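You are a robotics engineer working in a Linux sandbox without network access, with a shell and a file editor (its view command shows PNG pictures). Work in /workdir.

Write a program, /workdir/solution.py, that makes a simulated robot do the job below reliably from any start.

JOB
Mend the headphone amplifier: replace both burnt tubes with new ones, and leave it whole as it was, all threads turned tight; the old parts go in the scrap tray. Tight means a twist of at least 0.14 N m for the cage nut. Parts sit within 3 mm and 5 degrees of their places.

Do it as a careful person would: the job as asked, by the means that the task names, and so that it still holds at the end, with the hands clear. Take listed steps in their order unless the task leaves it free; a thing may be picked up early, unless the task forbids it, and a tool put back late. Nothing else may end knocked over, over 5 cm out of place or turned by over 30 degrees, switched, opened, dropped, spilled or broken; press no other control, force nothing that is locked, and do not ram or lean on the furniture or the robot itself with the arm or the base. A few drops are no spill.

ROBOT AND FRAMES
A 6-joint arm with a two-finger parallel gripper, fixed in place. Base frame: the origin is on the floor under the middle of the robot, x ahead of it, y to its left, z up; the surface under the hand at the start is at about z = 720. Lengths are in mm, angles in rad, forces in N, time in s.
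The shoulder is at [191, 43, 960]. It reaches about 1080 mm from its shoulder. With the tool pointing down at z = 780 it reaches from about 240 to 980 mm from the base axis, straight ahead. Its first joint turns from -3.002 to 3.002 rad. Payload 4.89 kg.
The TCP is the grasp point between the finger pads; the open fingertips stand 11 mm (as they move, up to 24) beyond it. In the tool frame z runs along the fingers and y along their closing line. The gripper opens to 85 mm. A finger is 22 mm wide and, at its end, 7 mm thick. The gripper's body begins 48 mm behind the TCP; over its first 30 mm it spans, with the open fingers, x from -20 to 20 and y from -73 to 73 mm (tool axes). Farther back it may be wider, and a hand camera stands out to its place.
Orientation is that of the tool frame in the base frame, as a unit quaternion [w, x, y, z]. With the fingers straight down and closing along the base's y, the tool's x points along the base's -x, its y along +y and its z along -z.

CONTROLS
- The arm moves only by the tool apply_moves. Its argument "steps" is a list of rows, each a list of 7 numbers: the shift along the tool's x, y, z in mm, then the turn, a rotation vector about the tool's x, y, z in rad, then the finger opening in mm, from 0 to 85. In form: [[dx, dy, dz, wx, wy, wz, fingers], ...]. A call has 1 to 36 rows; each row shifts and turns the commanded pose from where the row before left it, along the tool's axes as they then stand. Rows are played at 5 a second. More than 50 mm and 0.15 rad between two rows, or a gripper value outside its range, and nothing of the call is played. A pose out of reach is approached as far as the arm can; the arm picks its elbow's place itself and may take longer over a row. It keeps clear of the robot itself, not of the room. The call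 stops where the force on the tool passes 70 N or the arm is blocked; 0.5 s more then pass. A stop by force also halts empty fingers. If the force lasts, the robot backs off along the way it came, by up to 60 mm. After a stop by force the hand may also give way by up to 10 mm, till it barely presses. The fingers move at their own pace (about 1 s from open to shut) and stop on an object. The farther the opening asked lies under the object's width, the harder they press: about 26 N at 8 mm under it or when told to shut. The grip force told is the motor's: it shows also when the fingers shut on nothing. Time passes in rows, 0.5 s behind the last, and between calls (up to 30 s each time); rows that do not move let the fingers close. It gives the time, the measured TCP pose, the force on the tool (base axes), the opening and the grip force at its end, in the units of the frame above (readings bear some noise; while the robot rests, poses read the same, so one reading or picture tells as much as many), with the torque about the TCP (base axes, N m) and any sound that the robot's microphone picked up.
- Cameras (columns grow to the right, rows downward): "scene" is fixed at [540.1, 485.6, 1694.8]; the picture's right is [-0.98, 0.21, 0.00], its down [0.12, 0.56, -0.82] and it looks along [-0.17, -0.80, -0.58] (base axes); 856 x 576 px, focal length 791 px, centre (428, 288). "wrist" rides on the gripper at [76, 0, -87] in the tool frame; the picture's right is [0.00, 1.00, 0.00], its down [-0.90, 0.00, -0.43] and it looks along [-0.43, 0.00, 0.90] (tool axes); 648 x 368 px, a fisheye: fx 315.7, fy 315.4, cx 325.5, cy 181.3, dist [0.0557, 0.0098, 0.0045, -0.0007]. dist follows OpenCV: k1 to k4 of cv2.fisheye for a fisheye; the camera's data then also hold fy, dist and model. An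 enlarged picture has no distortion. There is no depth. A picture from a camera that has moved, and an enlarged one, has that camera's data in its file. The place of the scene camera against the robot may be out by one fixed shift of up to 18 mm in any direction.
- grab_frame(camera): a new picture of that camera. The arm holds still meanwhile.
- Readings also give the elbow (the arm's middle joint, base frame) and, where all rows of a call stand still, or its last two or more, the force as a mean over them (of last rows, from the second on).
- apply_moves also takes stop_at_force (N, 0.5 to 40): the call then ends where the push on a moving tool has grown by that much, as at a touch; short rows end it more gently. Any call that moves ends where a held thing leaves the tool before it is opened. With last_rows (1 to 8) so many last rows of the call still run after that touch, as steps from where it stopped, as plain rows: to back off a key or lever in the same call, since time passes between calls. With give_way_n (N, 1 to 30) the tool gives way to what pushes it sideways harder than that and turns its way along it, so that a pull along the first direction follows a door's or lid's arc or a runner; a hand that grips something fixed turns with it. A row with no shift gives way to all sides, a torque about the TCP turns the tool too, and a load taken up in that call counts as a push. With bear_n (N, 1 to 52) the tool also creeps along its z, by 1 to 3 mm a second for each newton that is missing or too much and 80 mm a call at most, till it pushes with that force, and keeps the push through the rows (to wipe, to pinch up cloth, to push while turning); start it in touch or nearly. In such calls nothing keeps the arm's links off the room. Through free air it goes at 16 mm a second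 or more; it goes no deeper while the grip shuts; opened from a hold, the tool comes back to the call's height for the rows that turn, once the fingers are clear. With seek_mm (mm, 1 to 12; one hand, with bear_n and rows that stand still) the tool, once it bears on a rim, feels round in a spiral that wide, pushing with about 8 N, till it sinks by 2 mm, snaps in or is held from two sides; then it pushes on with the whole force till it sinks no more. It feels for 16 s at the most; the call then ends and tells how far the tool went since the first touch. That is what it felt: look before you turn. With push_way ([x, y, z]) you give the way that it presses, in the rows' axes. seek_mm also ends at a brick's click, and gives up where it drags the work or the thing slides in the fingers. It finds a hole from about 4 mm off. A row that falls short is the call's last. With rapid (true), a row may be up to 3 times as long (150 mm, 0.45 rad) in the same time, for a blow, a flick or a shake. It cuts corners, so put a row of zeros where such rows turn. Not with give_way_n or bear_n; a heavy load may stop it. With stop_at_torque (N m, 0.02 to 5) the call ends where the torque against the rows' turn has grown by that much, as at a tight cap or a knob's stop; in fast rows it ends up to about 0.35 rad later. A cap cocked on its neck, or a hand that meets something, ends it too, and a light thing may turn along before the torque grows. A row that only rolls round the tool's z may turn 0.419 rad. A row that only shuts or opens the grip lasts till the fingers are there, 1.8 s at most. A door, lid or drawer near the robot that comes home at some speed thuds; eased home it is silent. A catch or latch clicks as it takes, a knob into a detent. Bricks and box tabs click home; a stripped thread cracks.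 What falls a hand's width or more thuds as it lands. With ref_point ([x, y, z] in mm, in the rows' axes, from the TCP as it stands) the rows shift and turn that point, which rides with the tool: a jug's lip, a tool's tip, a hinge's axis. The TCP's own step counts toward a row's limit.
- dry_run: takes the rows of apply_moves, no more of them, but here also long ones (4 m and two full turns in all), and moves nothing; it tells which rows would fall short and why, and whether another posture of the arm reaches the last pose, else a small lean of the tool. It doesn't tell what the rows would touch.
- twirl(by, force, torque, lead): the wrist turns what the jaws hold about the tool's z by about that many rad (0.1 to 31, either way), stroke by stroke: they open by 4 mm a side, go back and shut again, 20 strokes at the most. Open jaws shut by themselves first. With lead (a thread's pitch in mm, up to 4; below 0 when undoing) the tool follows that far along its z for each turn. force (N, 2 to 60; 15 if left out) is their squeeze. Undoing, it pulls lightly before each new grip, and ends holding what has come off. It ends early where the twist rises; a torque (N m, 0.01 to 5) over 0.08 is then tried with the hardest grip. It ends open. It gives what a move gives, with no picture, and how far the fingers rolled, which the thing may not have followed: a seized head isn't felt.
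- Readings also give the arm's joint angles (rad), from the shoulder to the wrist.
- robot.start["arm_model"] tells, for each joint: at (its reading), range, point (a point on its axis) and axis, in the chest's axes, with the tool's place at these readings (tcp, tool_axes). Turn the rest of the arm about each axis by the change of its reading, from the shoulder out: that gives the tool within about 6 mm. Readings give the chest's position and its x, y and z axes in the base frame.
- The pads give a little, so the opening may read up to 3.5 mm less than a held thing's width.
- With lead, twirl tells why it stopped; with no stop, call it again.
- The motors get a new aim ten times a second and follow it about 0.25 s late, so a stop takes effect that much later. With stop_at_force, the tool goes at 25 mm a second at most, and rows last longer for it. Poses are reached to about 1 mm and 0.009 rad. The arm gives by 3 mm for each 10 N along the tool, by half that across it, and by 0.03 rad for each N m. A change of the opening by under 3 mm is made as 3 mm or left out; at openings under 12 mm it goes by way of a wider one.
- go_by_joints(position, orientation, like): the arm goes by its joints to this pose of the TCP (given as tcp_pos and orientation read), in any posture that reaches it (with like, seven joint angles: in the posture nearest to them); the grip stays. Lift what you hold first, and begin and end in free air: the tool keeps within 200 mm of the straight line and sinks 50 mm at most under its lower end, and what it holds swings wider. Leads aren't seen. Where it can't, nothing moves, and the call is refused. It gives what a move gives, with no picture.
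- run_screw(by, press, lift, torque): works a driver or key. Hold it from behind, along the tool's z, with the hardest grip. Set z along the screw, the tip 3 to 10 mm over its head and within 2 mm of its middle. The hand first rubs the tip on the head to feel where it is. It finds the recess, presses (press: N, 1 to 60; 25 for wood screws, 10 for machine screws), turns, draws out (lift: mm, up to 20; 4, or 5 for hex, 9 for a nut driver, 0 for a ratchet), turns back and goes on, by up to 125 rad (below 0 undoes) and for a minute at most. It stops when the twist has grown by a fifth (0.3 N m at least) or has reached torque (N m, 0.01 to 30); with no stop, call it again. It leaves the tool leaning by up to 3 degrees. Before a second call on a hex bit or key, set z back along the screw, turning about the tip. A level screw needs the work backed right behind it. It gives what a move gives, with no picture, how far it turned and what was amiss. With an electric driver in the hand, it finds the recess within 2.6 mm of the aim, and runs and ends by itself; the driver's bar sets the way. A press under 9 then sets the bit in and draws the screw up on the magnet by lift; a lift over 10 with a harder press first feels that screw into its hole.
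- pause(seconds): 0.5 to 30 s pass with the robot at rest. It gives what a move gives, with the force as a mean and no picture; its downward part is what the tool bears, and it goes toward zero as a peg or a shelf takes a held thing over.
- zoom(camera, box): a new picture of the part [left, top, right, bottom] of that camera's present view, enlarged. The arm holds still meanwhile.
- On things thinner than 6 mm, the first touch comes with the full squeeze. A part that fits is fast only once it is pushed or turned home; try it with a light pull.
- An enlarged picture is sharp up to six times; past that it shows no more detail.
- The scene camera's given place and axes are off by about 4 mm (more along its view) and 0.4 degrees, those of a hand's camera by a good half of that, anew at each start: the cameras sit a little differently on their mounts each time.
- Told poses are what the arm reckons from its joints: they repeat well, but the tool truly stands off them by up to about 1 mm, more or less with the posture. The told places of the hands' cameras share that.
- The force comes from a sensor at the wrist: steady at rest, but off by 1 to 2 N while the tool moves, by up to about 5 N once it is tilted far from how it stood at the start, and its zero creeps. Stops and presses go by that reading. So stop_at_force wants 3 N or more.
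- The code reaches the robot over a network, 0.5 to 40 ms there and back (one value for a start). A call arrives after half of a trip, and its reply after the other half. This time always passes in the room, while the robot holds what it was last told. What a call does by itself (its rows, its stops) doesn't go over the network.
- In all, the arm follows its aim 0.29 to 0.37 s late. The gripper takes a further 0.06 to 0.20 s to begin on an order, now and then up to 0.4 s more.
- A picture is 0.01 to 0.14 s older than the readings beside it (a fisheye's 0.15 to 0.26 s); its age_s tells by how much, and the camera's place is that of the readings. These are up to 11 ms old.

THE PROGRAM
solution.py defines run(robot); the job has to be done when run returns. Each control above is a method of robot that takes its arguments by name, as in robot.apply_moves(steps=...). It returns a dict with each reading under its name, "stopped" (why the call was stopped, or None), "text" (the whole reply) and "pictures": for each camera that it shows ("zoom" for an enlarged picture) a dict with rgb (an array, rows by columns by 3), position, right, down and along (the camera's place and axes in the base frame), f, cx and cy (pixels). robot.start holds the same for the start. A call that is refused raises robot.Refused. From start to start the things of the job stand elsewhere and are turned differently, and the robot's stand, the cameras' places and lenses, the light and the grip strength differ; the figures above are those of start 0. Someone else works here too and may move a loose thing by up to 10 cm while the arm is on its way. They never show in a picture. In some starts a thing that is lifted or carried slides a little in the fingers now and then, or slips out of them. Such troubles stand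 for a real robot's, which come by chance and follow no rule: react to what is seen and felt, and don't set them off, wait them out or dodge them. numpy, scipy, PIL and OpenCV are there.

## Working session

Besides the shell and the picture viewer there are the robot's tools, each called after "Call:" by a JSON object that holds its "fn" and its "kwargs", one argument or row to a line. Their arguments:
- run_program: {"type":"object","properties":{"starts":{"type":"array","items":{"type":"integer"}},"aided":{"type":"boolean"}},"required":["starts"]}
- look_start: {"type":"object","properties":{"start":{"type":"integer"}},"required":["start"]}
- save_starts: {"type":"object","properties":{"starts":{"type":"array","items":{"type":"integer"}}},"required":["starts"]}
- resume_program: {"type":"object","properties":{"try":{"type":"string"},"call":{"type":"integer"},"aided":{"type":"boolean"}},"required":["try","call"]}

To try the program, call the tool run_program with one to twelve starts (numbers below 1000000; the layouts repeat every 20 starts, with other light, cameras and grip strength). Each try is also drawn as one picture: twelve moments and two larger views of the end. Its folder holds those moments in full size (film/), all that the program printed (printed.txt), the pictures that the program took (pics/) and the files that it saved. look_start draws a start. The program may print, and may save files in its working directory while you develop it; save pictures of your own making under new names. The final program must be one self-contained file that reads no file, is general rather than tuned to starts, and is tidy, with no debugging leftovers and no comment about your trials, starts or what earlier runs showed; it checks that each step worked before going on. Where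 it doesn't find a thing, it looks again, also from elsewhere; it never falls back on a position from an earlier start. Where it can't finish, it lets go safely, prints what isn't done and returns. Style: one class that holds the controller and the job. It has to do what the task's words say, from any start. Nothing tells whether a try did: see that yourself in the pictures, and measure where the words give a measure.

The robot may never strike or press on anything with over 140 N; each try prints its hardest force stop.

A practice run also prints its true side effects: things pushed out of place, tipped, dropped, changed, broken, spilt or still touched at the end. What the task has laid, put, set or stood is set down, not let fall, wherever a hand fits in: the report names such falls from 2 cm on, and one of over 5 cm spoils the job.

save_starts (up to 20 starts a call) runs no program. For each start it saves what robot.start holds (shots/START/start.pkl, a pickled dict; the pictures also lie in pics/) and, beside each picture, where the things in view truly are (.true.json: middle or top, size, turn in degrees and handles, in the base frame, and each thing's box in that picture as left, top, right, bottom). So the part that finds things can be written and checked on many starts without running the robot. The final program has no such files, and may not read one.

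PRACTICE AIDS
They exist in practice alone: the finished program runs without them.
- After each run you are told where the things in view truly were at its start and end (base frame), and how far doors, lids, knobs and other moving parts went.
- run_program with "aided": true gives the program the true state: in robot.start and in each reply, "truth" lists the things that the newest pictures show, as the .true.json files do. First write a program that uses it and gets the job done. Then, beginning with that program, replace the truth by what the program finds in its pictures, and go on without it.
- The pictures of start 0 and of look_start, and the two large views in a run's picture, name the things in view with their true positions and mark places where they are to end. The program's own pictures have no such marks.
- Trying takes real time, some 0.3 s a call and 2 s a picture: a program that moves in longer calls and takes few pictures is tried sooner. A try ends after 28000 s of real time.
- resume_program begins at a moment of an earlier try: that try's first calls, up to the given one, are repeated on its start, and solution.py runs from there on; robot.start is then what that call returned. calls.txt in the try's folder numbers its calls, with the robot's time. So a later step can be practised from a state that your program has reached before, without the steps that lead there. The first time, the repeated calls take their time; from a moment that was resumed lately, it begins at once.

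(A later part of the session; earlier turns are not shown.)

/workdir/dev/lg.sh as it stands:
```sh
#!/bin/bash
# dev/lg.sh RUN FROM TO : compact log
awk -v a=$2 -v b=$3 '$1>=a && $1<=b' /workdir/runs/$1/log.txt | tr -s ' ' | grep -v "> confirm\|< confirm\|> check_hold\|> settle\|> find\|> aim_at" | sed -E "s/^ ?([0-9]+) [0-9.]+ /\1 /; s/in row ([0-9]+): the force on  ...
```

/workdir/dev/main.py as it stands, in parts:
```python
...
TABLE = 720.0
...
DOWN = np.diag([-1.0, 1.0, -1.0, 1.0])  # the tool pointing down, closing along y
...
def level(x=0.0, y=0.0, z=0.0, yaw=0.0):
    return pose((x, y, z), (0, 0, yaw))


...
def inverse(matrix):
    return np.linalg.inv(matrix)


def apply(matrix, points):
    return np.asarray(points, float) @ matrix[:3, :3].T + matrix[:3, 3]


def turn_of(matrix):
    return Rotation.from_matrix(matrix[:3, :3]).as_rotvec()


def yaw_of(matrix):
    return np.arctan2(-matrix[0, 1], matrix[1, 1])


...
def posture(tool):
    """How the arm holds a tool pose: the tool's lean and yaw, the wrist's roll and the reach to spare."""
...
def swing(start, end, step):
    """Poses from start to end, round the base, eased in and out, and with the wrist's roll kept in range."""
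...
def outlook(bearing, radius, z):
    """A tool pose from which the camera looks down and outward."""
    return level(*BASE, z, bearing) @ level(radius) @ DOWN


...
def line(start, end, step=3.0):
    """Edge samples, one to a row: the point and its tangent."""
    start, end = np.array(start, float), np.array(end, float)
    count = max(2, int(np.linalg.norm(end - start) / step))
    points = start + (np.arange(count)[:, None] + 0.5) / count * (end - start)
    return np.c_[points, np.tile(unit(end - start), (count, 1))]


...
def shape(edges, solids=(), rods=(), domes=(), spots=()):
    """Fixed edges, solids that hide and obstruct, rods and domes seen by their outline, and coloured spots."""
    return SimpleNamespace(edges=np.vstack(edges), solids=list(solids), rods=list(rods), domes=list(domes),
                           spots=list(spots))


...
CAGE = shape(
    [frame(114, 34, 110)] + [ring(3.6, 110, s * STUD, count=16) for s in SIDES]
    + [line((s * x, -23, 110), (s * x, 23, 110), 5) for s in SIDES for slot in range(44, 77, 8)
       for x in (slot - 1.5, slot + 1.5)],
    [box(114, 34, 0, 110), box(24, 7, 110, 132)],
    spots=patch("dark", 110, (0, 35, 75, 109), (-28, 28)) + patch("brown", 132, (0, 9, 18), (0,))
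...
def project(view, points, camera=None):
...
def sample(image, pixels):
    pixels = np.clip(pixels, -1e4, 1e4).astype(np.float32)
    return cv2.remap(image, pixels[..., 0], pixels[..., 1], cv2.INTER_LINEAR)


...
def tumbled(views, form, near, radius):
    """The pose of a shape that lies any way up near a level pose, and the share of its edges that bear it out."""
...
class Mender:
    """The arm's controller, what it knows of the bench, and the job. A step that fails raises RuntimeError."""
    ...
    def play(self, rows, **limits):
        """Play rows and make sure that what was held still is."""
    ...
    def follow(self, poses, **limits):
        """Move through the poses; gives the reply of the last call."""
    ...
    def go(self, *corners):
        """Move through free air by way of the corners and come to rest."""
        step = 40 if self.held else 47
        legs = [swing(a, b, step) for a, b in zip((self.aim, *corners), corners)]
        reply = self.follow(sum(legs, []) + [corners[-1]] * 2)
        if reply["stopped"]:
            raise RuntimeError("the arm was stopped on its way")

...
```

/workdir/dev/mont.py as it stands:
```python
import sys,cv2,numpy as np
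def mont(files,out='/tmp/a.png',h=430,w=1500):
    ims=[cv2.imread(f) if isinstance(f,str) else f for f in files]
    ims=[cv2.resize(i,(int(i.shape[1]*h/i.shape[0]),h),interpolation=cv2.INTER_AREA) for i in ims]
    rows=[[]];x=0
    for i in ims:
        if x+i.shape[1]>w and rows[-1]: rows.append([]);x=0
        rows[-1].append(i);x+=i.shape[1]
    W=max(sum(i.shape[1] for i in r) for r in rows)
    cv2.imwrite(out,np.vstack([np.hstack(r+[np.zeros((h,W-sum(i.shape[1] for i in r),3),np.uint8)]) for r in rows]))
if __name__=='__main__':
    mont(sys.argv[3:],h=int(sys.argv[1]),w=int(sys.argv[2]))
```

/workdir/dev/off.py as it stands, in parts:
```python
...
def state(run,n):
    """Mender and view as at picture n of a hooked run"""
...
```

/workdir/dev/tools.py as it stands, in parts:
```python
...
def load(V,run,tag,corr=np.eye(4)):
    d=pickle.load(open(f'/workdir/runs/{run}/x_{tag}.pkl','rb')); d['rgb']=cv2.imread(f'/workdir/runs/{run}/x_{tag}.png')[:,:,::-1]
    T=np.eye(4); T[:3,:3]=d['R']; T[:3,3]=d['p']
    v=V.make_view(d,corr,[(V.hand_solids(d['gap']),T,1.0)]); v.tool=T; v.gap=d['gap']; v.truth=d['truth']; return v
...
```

View /tmp/a.png

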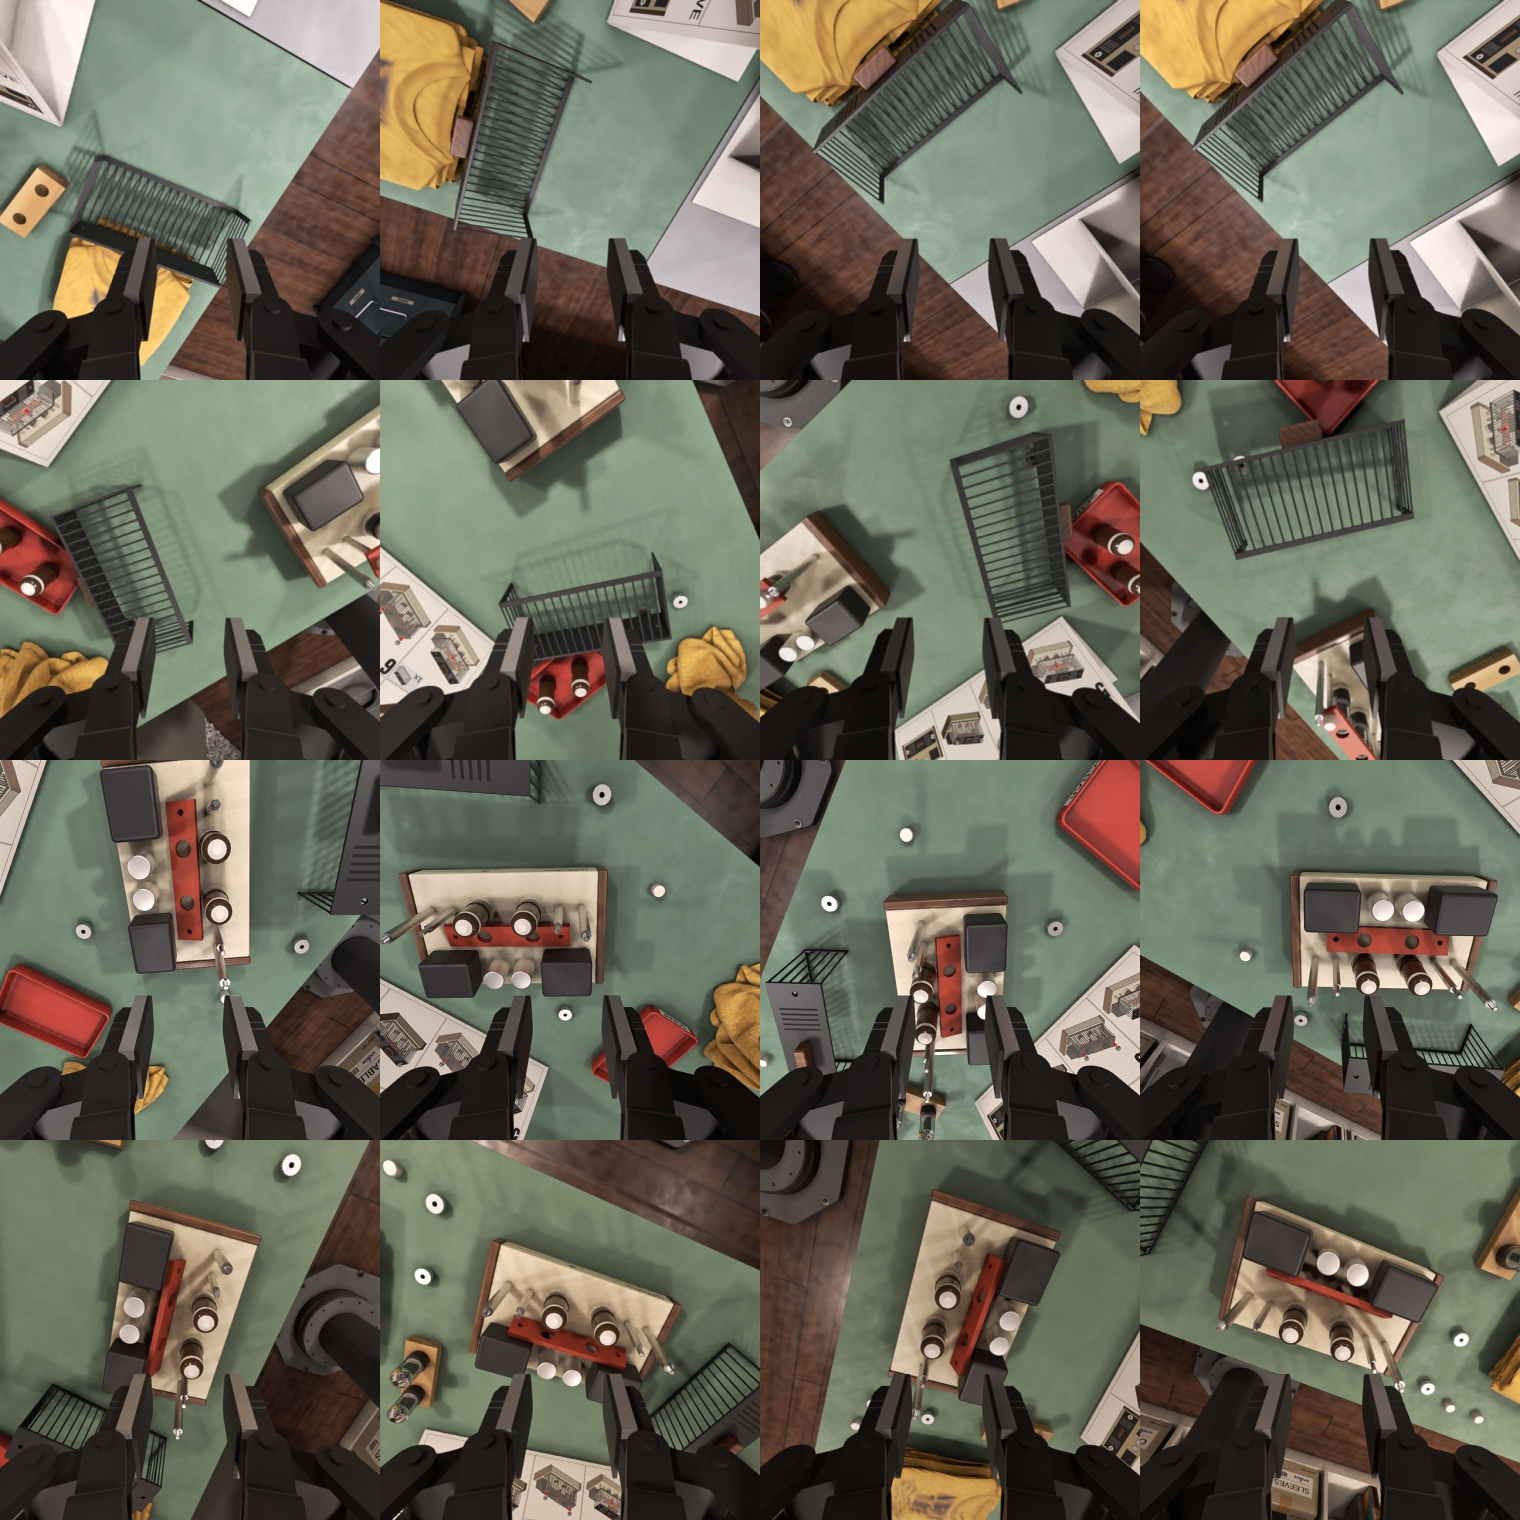

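```bash
cd /workdir && dev/lg.sh 011_start3 336 346 22 | grep -v " T "; echo; dev/lg.sh 011_start3 384 396 30| grep -v " T "; echo; dev/lg.sh 011_start7 284 296 30; echo; for d in runs/011*; do grep -E "TIGHT" $d/log.txt | awk '{printf "%s ",$4}'; done; echo; cat runs/011*/log.txt | grep -A1 "> inspect" | awk '/> inspect/{nm=$5 $6} /fit v/{print nm, substr($6,2)}' | sed 's/retainer.* /retainer /' | sort | awk '{a[$1]=a[$1]" "$2} END{for(k in a){n=split(a[k],b," "); printf "%s n=%d:",k,n; for(i=1;i<=8;i++) printf " %s",b[i]; print " med",b[int(n/2)]}}'
```

```text
336 fit v336 n220 q0.94 (288.3 -507.3 844.0 y-128.5 t0.0) d [ 0.09 -0.27 -0. ] [-0. 0. 0.25] col 0.64
336 > pick cap
336 > reach_for cap
337 . 9 [160.5,-470.1,927.9] F [0.2,0.0,-0.2] Tz -0.02 g 30.0 
338 fit v338 n82 q0.78 (161.4 -469.3 720.0 y15.0 t0.0) d [1.2 0.77 0. ] [-0. 0. -0.] col 0.92
339 . 8 [160.4,-470.1,790.0] F [0.4,0.3,0.4] Tz 0.0 g 30.0 
339 > inspect cap
340 fit v340 n82 q0.00 (160.4 -470.4 720.0 y15.0 t0.0) d [-0. -0. 0.] [0. 0. 0.] col 0.53
340 MISHAP the cap is not where it should be

384 fit v384 n83 q0.81 (245.3 -561.5 853.0 y-128.8 t0.0) d [-0.83 0.02 -0. ] [0. 0. 0.] col 0.56
384 > pick cage
384 > reach_for cage
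385 . 14 [-98.3,-732.2,927.9] F [0.7,0.3,0.3] Tz -0.02 g 37.0 
386 fit v386 n324 q0.97 (-98.5 -732.2 720.0 y180.0 t0.0) d [-0.16 -0.06 -0. ] [-0. 0. 0.04] col 0.58
387 . 14 [-95.5,-717.5,1028.9] F [0.4,0.4,0.1] Tz -0.02 g 37.0 
388 > search cage 
388 fit v388 n396 q0.95 (-98.6 -731.9 720.0 y179.8 t0.0) d [-0.24 3.62 -0. ] [-0. -0. 2.77] col 0.57
388 < search False
389 . 9 [-95.5,-717.6,1028.8] F [0.1,0.7,-0.2] Tz -0.02 g 37.0 
390 > search cage 
390 fit v390 n396 q0.94 (-98.5 -731.8 720.0 y179.9 t0.0) d [-0.37 3.58 -0. ] [-0. -0. 2.87] col 0.59
390 fit v388 n396 q0.95 (-98.6 -731.9 720.0 y179.8 t0.0) d [-0.24 3.62 -0. ] [-0. -0. 2.77] col 0.57
390 < search False
391 . 13 [-95.5,-717.6,1028.8] F [0.2,0.4,0.0] Tz -0.03 g 37.0 
392 > search cage 
392 fit v390 n396 q0.94 (-98.5 -731.8 720.0 y179.9 t0.0) d [-0.37 3.58 -0. ] [-0. -0. 2.87] col 0.59
392 fit v392 n396 q0.94 (-98.4 -731.8 720.0 y180.0 t0.0) d [-0.39 3.57 -0. ] [-0. -0. 2.88] col 0.63
392 < search True
393 . 12 [-99.2,-732.4,906.5] F [0.1,0.1,0.8] Tz -0.01 g 36.3 
393 > inspect cage
394 fit v394 n327 q0.99 (-98.8 -732.3 720.0 y180.0 t0.0) d [ 0.14 0.1 -0. ] [-0. 0. 0.02] col 0.56
395 . 5 [-99.3,-732.5,882.7] F [0.5,-0.2,0.2] Tz -0.02 g 36.3 
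396 . 1 [-99.3,-732.5,882.8] F [0.5,-0.1,0.2] Tz -0.02 g 36.3 

284 . 6 [543.3,190.3,879.9] F [0.5,-0.3,-0.2] Tz 0.01 g 28.8 
285 fit v285 n131 q0.90 (544.6 189.4 876.7 y89.5 t0.2) d [-0.19 -0.52 -0.53] [-0.08 -0.22 -0. ] 
285 < check_hold True
285 hold (0.8 -1.4 63.8 y0.0 t0.1)
285 T new tube [543.0,189.0,857.0] -15.0 0 [816.0,897.0] est (544.6 189.6 816.1 y89.5 t0.2)
285 fit v285 n175 q0.82 (544.9 222.1 720.0 y-90.5 t0.0) d [-0.17 0.32 0. ] [ 0. 0. -0.03] col 0.89
285 fit v285 n53 q0.74 (544.9 221.8 720.0 y-90.5 t0.0) d [ 0.23 0. -0. ] [0. 0. 0.] 
286 . 5 [543.4,191.2,854.5] F [0.2,0.0,-0.5] Tz 0.01 g 28.8 
287 . 1 [543.4,191.2,854.5] F [0.1,-0.2,0.1] Tz 0.0 g 28.8 
288 . 1 [544.0,189.9,854.8] F [0.5,-0.4,-0.4] Tz 0.0 g 28.8 
288 < miss [ 0.58 -0.97 -0.03]
288 > lower_onto new tube (32.0 -0.0 47.0 y180.0 t0.0)
289 . 14 {f: 4} [543.7,190.3,840.2] F [0.8,-0.2,0.6] Tz 0.01 g 28.8 STOP10 
290 . 7 {f: 8} [543.7,190.3,840.2] F [0.7,-0.5,0.4] Tz 0.01 g 28.8 STOP3h 
291 fit v291 n131 q0.79 (544.7 189.5 836.7 y89.5 t0.5) d [ 0.14 0.31 -0.34] [ 0.03 0.21 -0. ] 
291 < check_hold True
291 hold (0.9 -1.0 64.2 y0.0 t0.1)
291 T new tube [544.0,189.0,817.0] -15.0 1 [777.0,857.0] est (544.8 189.0 776.0 y89.5 t0.5)
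291 < lower_onto False
292 . 4 {f: 20} [543.7,190.0,854.9] F [0.7,-0.3,-0.8] Tz -0.01 g 28.8 
293 . 5 [542.9,190.8,880.7] F [0.0,-0.1,-0.6] Tz -0.01 g 28.8 
294 fit v294 n131 q0.88 (543.9 190.0 877.4 y89.5 t0.2) d [ 0.05 -0.03 0.23] [ 0.04 -0.17 -0. ] 
294 < check_hold True
294 hold (0.7 -1.0 63.9 y0.0 t0.1)
294 T new tube [543.0,190.0,857.0] -15.0 0 [817.0,898.0] est (543.8 190.2 816.8 y89.5 t0.2)
294 fit v294 n169 q0.80 (544.7 221.9 720.0 y-90.5 t0.0) d [-0.08 -0.21 -0. ] [ 0. -0. -0.03] col 0.95
294 fit v294 n54 q0.75 (544.6 221.9 720.0 y-90.5 t0.0) d [ 0.02 -0.06 -0. ] [ 0. 0. -0.] 
295 . 5 [543.2,190.8,855.1] F [0.5,-0.4,-0.2] Tz -0.01 g 28.8 
295 < miss [-0.08 0.13 0.15]
295 > lower_onto new tube (32.0 -0.0 47.0 y180.0 t0.0)

0.24 0.27 0.32 0.27 0.28 0.26 0.23 0.24 0.26 0.34 0.25 0.31 0.24 0.34 0.26 0.36 
cap n=89: 0.00 0.69 0.70 0.72 0.75 0.75 0.76 0.76 med 0.85
cagenut n=81: 0.02 0.78 0.78 0.79 0.79 0.79 0.81 0.81 med 0.87
retainer n=62: 0.72 0.73 0.75 0.75 0.75 0.75 0.75 0.77 med 0.95
burnttube n=20: 0.63 0.64 0.64 0.65 0.67 0.67 0.67 0.69 med 0.74
newtube n=40: 0.60 0.61 0.62 0.63 0.64 0.64 0.65 0.65 med 0.72
cage n=55: 0.07 0.10 0.79 0.80 0.80 0.80 0.81 0.82 med 0.90
```

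```bash
cd /workdir && awk '$1>=383 && $1<=412' runs/011_start3/log.txt | grep " \. " | tr -s ' ' | cut -c1-120; python3 - <<'E'
import pickle,numpy as np,sys
sys.path.insert(0,'/workdir/dev')
from main import *
for n in (386,388,390,392,406,408,410,412):
    s=pickle.load(open(f'/workdir/runs/011_start3/v{n:04d}.pkl','rb')); a=posture(s['tool']); print(n,s['tool'][:3,3],round(s['roll'],2),round(a.roll,2),round(a.bearing,2),round(a.spare),a.lean.round(2))
E
sed -n 386,392p runs/011_start3/calls.txt; cat runs/011_start3/printed.txt | head -5
```

```text
 383 685.2 . 5 [245.1, -561.3, 925.8] F [0.4, 0.2, -0.7] Tz -0.03 g 29.7 j7 0.766 
 385 688.8 . 14 [-98.3, -732.2, 927.9] F [0.7, 0.3, 0.3] Tz -0.02 g 37.0 j7 1.178 
 387 690.9 . 14 [-95.5, -717.5, 1028.9] F [0.4, 0.4, 0.1] Tz -0.02 g 37.0 j7 0.499 
 389 692.1 . 9 [-95.5, -717.6, 1028.8] F [0.1, 0.7, -0.2] Tz -0.02 g 37.0 j7 0.501 
 391 693.6 . 13 [-95.5, -717.6, 1028.8] F [0.2, 0.4, 0.0] Tz -0.03 g 37.0 j7 0.501 
 393 697.3 . 12 [-99.2, -732.4, 906.5] F [0.1, 0.1, 0.8] Tz -0.01 g 36.3 j7 1.178 
 395 699.0 . 5 [-99.3, -732.5, 882.7] F [0.5, -0.2, 0.2] Tz -0.02 g 36.3 j7 1.178 
 396 699.9 . 1 [-99.3, -732.5, 882.8] F [0.5, -0.1, 0.2] Tz -0.02 g 36.3 j7 1.178 
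 397 700.7 . 1 [-97.9, -732.6, 882.8] F [0.1, 0.2, 0.1] Tz -0.01 g 37.0 j7 1.18 
 398 702.7 . 7 {'stop_at_force': 6} [-98.7, -733.1, 856.5] F [0.1, -0.3, 0.8] Tz -0.02 g 36.3 j7 1.18 
 399 704.1 . 1 [-98.7, -732.9, 856.6] F [0.4, 0.5, 0.5] Tz -0.01 g 13.9 j7 1.18 
 400 705.5 . 4 {'stop_at_force': 30} [-98.5, -733.1, 871.1] F [0.1, -0.4, -2.4] Tz -0.04 g 13.9 j7 1.18 
 401 707.3 . 6 [-99.7, -737.6, 1039.3] F [-0.1, -0.1, -0.2] Tz -0.02 g 33.7 j7 1.328 thud
 402 709.4 . 2 [-99.6, -738.1, 1064.6] F [-0.3, -0.4, 0.1] Tz -0.02 g 0.0 j7 1.335 
 403 710.8 . 1 [-99.6, -738.1, 1064.6] F [-0.2, -0.3, 0.1] Tz -0.02 g 32.0 j7 1.335 
 404 711.6 . 1 {'stop_at_force': 30} [-99.5, -738.1, 1067.1] F [0.1, -0.4, 0.0] Tz -0.03 g 32.0 j7 1.335 
 405 714.4 . 11 [-78.3, -789.8, 1059.5] F [-0.6, 0.4, 0.0] Tz -0.02 g 32.0 j7 2.356 
 407 718.1 . 15 [-48.7, -714.1, 1059.8] F [0.0, -0.4, 0.0] Tz -0.01 g 32.0 j7 0.859 
 409 719.9 . 16 [-76.7, -703.7, 1059.7] F [0.5, 0.3, 0.3] Tz -0.03 g 32.0 j7 0.284 
 411 721.0 . 23 [-77.7, -704.4, 1059.6] F [0.3, -0.4, 0.1] Tz -0.01 g 32.0 j7 0.264 
386 [ -98.3 -732.2  927.9] 1.18 1.18 -1.96 145 [ 0.    0.01 -0.  ]
388 [ -95.5 -717.5 1028.9] 0.5 0.5 -1.97 121 [-0.  0.  0.]
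390 [ -95.5 -717.6 1028.8] 0.5 0.5 -1.97 121 [-0.  0.  0.]
392 [ -95.5 -717.6 1028.8] 0.5 0.5 -1.97 121 [-0.  0.  0.]
406 [ -78.3 -789.8 1059.5] 2.36 2.36 -1.91 45 [ 0.  0. -0.]
408 [ -48.7 -714.1 1059.8] 0.86 0.86 -1.91 118 [-0.  0.  0.]
410 [ -76.7 -703.7 1059.7] 0.28 0.29 -1.95 122 [ 0.  0. -0.]
412 [ -77.7 -704.4 1059.6] 0.26 0.26 -1.95 121 [ 0.  0. -0.]
386 688.8 s grab_frame
387 690.9 s apply_moves
388 690.9 s grab_frame
389 692.1 s apply_moves
390 692.1 s grab_frame
391 693.6 s apply_moves
392 693.6 s grab_frame
Stopped: the cage was not found after it fell. Not done: refit the cage, tighten a cage nut, tighten a cage nut.
```

```bash
cd /workdir && python3 - <<'E'
import re,glob
for f in sorted(glob.glob('runs/01[01]*/log.txt')):
    last=0; out=[]
    for l in open(f):
        m=re.match(r'\s*(\d+)\s+([\d.]+)\s+\. (\d+) (.*)',l)
        if not m: continue
        n,t,rows,rest=int(m[1]),float(m[2]),int(m[3]),m[4]
        if t-last<rows*.2+.2 and 'row' not in rest: out.append((n,rows,round(t-last,1),rest[:24],rest.split('j7')[1].strip()))
        last=t
    if out: print(f,len(out),out[:3])
E
cat > dev/x1.py <<'E'

def run(robot):
    m=Mender(robot); m.opening=40
    def show(tag,T):
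        r=m.follow(swing(m.aim,T,47)+[T]*2); print(tag,T[:3,3].round(),r['tcp_pos'],r['joint angles'],r['elbow'],r['stopped'],'|',r['text'].split('chest axes')[1][70:400].replace('\n',' / '), r['text'][:120] if not r['text'].startswith('time') else '',[k for k in r if k not in m.robot.start])
    show('a',outlook(-1.2,560,1200))
    for roll,z in ((1.2,1130),(0.2,1130),(-1,1130),(-1,1060),(0.2,1000),(1.2,1060),(-1,1060)):
        P=level(-92,-704,z); show(roll,level(-92,-704,z,posture(P@DOWN).bearing-roll)@DOWN)
E
cat dev/main.py dev/x1.py > solution.py
```

```text
runs/010_start23/log.txt 2 [(2, 18, 0.8, ' [-150.4, -719.1, 1199.6', '-2.026'), (4, 16, 1.4, ' [-148.3, -718.1, 1200.7', '-2.005')]
runs/011_start3/log.txt 12 [(387, 14, 2.1, ' [-95.5, -717.5, 1028.9]', '0.499'), (389, 9, 1.2, ' [-95.5, -717.6, 1028.8]', '0.501'), (391, 13, 1.5, ' [-95.5, -717.6, 1028.8]', '0.501')]
```

Call:
{"fn": "run_program", "kwargs": {
  "starts": [3],
  "aided": true
}}

```text
start 3: the program ran to its end; ended at 12 s after 8 calls; force stops 0; side effects: none; picture: runs/012_start3/film.png
truly, at the start (base frame, mm): headphone amplifier middle [315.0, -528.0, 802.0], turned -129.0 degrees; tube retainer middle [289.0, -507.0, 848.0], turned -129.0 degrees; tube cage middle [289.0, -507.0, 833.0], turned -129.0 degrees; new tube middle [102.0, -548.0, 770.0], turned 162.0 degrees; new tube middle [81.0, -611.0, 770.0], turned 162.0 degrees; cage nut middle [351.0, -430.0, 885.0], turned -129.0 degrees; cage nut middle [227.0, -584.0, 885.0], turned -129.0 degrees; burnt tube middle [309.0, -482.0, 807.0], turned -129.0 degrees; burnt tube middle [269.0, -532.0, 807.0], turned -129.0 degrees; scrap tray top [597.0, -574.0, 724.0], turned -159.0 degrees
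truly, at the end (base frame, mm): headphone amplifier middle [315.0, -528.0, 802.0], turned -129.0 degrees; tube retainer middle [289.0, -507.0, 848.0], turned -129.0 degrees; tube cage middle [289.0, -507.0, 833.0], turned -129.0 degrees; new tube middle [102.0, -548.0, 770.0], turned 162.0 degrees; new tube middle [81.0, -611.0, 770.0], turned 162.0 degrees; cage nut middle [351.0, -430.0, 885.0], turned -129.0 degrees; cage nut middle [227.0, -584.0, 885.0], turned -129.0 degrees; burnt tube middle [309.0, -482.0, 807.0], turned -129.0 degrees; burnt tube middle [269.0, -532.0, 807.0], turned -129.0 degrees; scrap tray top [597.0, -574.0, 724.0], turned -159.0 degrees; folded tour t-shirt middle [-91.0, -481.0, 772.0], turned -180.0 degrees; folded tour t-shirt middle [-89.0, -477.0, 751.0], turned -179.0 degrees
a [ 263. -522. 1200.] [263.1, -521.8, 1199.9] [-1.442, 0.131, 0.0, 1.286, 1.421, 1.569, -0.243] [73.9, -53.9, 1381.0] None |   ['mean force', "joints allow a turn about the tool's z of"]
1.2 [ -92. -704. 1130.] [-73.9, -700.5, 1133.3] [-1.948, 0.524, 0.0, 0.927, 1.447, 1.573, 1.138] [-12.0, -200.0, 1328.0] None |   ['out of reach, approached as far as the arm can', "joints allow a turn about the tool's z of"]
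0.2 [ -92. -704. 1130.] [-74.6, -701.1, 1133.6] [-1.948, 0.524, 0.0, 0.923, 1.447, 1.574, 1.11] [-12.0, -200.0, 1328.0] None |   ['out of reach, approached as far as the arm can', "joints allow a turn about the tool's z of"]
-1 [ -92. -704. 1130.] [-74.6, -701.1, 1133.7] [-1.948, 0.524, 0.0, 0.923, 1.447, 1.574, 1.101] [-12.0, -200.0, 1328.0] None |   ['out of reach, approached as far as the arm can', "joints allow a turn about the tool's z of"]
-1 [ -92. -704. 1060.] [-74.6, -701.1, 1133.6] [-1.948, 0.524, 0.0, 0.923, 1.447, 1.574, 1.101] [-12.0, -200.0, 1328.0] None |   ['out of reach, approached as far as the arm can', "joints allow a turn about the tool's z of"]
0.2 [ -92. -704. 1000.] [-74.6, -701.1, 1133.6] [-1.948, 0.524, 0.0, 0.923, 1.447, 1.574, 1.101] [-12.0, -200.0, 1328.0] None |   ['out of reach, approached as far as the arm can', "joints allow a turn about the tool's z of"]
1.2 [ -92. -704. 1060.] [-74.6, -701.1, 1133.6] [-1.948, 0.524, 0.0, 0.923, 1.447, 1.574, 1.101] [-12.0, -200.0, 1328.0] None |   ['out of reach, approached as far as the arm can', "joints allow a turn about the tool's z of"]
-1 [ -92. -704. 1060.] [-74.6, -701.1, 1133.6] [-1.948, 0.524, 0.0, 0.923, 1.447, 1.574, 1.101] [-12.0, -200.0, 1328.0] None |   ['out of reach, approached as far as the arm can', "joints allow a turn about the tool's z of"]
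```

```bash
cd /workdir && cat > dev/x1.py <<'E'

def run(robot):
    m=Mender(robot); m.opening=40
    def dry(T):
        st=[inverse(a)@b for a,b in zip([m.aim]+swing(m.aim,T,90),swing(m.aim,T,90))]
        r=robot.dry_run(steps=[[*s[:3,3].tolist(),*turn_of(s).tolist(),40] for s in st]); print('DRY',T[:3,3].round(),len(st),r['text'][:330].replace('\n',' / '))
    m.go(outlook(-1.2,560,1200))
    for b,r,z in ((-1.8,720,1130),(-1.8,720,930),(-2.1,720,930),(-2.1,500,1130),(-2.6,500,1130),(2.2,600,1130),(-1.8,500,1130)): dry(outlook(b,r,z))
    T=outlook(-1.8,720,1130); r=m.follow(swing(m.aim,T,47)+[T]*2)
    print({k:v for k,v in r.items() if 'reach' in k or 'allow' in k},r['tcp_pos'])
    r=m.play([[0,0,20,0,0,0,40]]); print({k:v for k,v in r.items() if 'reach' in k or 'allow' in k},r['tcp_pos'])
    r=m.play([[0,-20,0,0,0,0,40]]); print({k:v for k,v in r.items() if 'reach' in k or 'allow' in k},r['tcp_pos'])
    print(robot.start['arm_model'])
E
cat dev/main.py dev/x1.py > solution.py
```

```text
(no output)
```

Call:
{"fn": "run_program", "kwargs": {
  "starts": [3]
}}

```text
start 3: the program ran to its end; ended at 9 s after 11 calls; force stops 0; side effects: none; picture: runs/013_start3/film.png
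truly, at the start (base frame, mm): headphone amplifier middle [315.0, -528.0, 802.0], turned -129.0 degrees; tube retainer middle [289.0, -507.0, 848.0], turned -129.0 degrees; tube cage middle [289.0, -507.0, 833.0], turned -129.0 degrees; new tube middle [102.0, -548.0, 770.0], turned 162.0 degrees; new tube middle [81.0, -611.0, 770.0], turned 162.0 degrees; cage nut middle [351.0, -430.0, 885.0], turned -129.0 degrees; cage nut middle [227.0, -584.0, 885.0], turned -129.0 degrees; burnt tube middle [309.0, -482.0, 807.0], turned -129.0 degrees; burnt tube middle [269.0, -532.0, 807.0], turned -129.0 degrees; scrap tray top [597.0, -574.0, 724.0], turned -159.0 degrees
truly, at the end (base frame, mm): headphone amplifier middle [315.0, -528.0, 802.0], turned -129.0 degrees; tube retainer middle [289.0, -507.0, 848.0], turned -129.0 degrees; tube cage middle [289.0, -507.0, 833.0], turned -129.0 degrees; new tube middle [102.0, -548.0, 770.0], turned 162.0 degrees; new tube middle [81.0, -611.0, 770.0], turned 162.0 degrees; cage nut middle [351.0, -430.0, 885.0], turned -129.0 degrees; cage nut middle [227.0, -584.0, 885.0], turned -129.0 degrees; burnt tube middle [309.0, -482.0, 807.0], turned -129.0 degrees; burnt tube middle [269.0, -532.0, 807.0], turned -129.0 degrees; scrap tray top [597.0, -574.0, 724.0], turned -159.0 degrees; folded tour t-shirt middle [-91.0, -481.0, 772.0], turned -180.0 degrees; folded tour t-shirt middle [-89.0, -477.0, 751.0], turned -179.0 degrees; tube stand middle [92.0, -579.0, 730.0], turned 162.0 degrees; folded tour t-shirt middle [-95.0, -477.0, 730.0], turned 179.0 degrees
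262, 0.0] rad about the base axes)
DRY [-104. -701.  930.] 8 would fall short: row 8 (row 8: the arm would meet the robot's body; short by 21.0 mm and 0.017 rad; no clear posture reaches the last pose from here; it does with the tool turned by [0.052, 0.262, 0.0] rad about the base axes)
DRY [-303. -622.  930.] 10 would fall short: row 6, 7, 8, 9, 10 (row 6: the arm would meet the robot's body; short by 54.0 mm and 0.07 rad; no clear posture reaches the last pose from here; it does with the tool turned by [0.506, 0.14, 0.0] rad about the base axes)
DRY [-192. -432. 1130.] 9 would fall short: row 6, 7, 8, 9 (row 6: the arm would meet the robot's body; short by 48.0 mm and 0.087 rad; no clear posture reaches the last pose from here)
DRY [-368. -258. 1130.] 12 would fall short: row 5, 6, 7, 8, 9, 10, 11, 12 (row 5: the arm would meet the robot's body; short by 11.0 mm and 0.017 rad; another posture of the arm reaches the last pose)
DRY [-293.  485. 1130.] 27 every row is in reach
DRY [ -54. -487. 1130.] 7 would fall short: row 6, 7 (row 6: the arm would meet the robot's body; short by 12.0 mm and 0.017 rad; no clear posture reaches the last pose from here; it does with the tool turned by [0.052, 0.262, 0.0] rad about the base axes)
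{'out of reach, approached as far as the arm can': "row 11 (row 11: the arm would meet the robot's body; short by 21.0 mm and 0.035 rad)", "joints allow a turn about the tool's z of": [3.142, -2.793]} [-65.3, -694.8, 1136.5]
{"joints allow a turn about the tool's z of": [3.142, -2.793]} [-66.6, -694.7, 1117.8]
{'out of reach, approached as far as the arm can': "row 1 (row 1: the arm would meet the robot's body; short by 19.0 mm and 0.0 rad)", "joints allow a turn about the tool's z of": [3.142, -2.793]} [-66.7, -694.7, 1117.8]
{'at': [-1.26676, -0.04259, 0.0, 1.69, 1.64759, 1.5708, -1.26693], 'range': [[-2.96706, 2.96706], [-1.65806, 1.95477], [0.0, 0.0], [0.03491, 2.86234], [-1.15192, 4.76475], [-2.96706, 2.96706], [-3.05433, 3.05433]], 'point': [[60.0, 0.0, 0.0], [191.7, 41.3, 0.0], [191.7, 41.3, 0.0], [61.3, 19.3, 424.6], [178.3, -353.6, 394.6], [299.5, -315.6, 394.6], [329.4, -411.0, 294.6]], 'axis': [[0.0, 0.0, 1.0], [0.9541, 0.2994, 0.0], [0.0, 0.0, 0.0], [0.9541, 0.2994, 0.0], [-0.9541, -0.2994, 0.0], [-0.2994, 0.9541, -0.0002], [0.0, -0.0003, -1.0]], 'slides': [False, False, False, False, False, False, False], 'tcp': [329.4, -411.0, 152.6], 'tool_axes': [[-1.0, -0.0002, 0.0], [-0.0002, 1.0, -0.0003], [0.0, -0.0003, -1.0]]}
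```

```bash
cd /workdir
python3 - <<'E'
import sys; sys.path.insert(0,'dev')
from off import *
ims=[]
# rectify faces of an upright cage
def face(run,n,P,o,u,v,W,H,k=5):
    m,vw=state(run,n); a,b=np.meshgrid(np.arange(W*k)/k,np.arange(H*k)/k)
    pts=np.array(o)+a[...,None]*np.array(u)+b[...,None]*np.array(v)
    return sample(np.ascontiguousarray(vw.rgb[:,:,::-1]),project(vw,apply(P,pts)))
run='011_start1'
ms=[state(run,n) for n in (384,386,388,390)]; m=ms[-1][0]; vs=[v for _,v in ms]
for v in vs: v.bodies=v.hand
P,q=tumbled(vs,CAGE,m.cage.local,90); P=level(*P[:2,3],TABLE,yaw_of(P)); print(q,[apply(inverse(P),v.camera[:3,3]) for v in vs])
eyes=np.array([apply(inverse(P),v.camera[:3,3]) for v in vs]); ns=(384,386,388,390)
f=face(run,ns[eyes[:,1].argmin()],P,(-120,-34,120),(1,0,0),(0,0,-1),240,130,4)
e=face(run,ns[eyes[:,0].argmax()],P,(114,-60,120),(0,1,0),(0,0,-1),120,130,4)
for im in (f,e):
    for i in range(0,im.shape[1],40): cv2.line(im,(i,0),(i,8),(0,0,255),1)
    for i in range(0,im.shape[0],40): cv2.line(im,(0,i),(8,i),(0,0,255),1)
a=cv2.imread('runs/011_start12/v0396.jpg')[30:430,270:620]; b=cv2.imread('runs/011_start3/v0410.jpg')[0:370,60:490]; c=cv2.imread('runs/011_start12/v0398.jpg')[30:330,70:500]
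mont([f,e,a,b,c],h=480,w=1720)
E
```

```text
0.9215437898482 [array([  2.18, 137.46, 427.96]), array([-133.5 ,   10.77,  427.56]), array([  -2.02, -135.43,  427.26]), array([138.26, -12.76, 427.56])]
```

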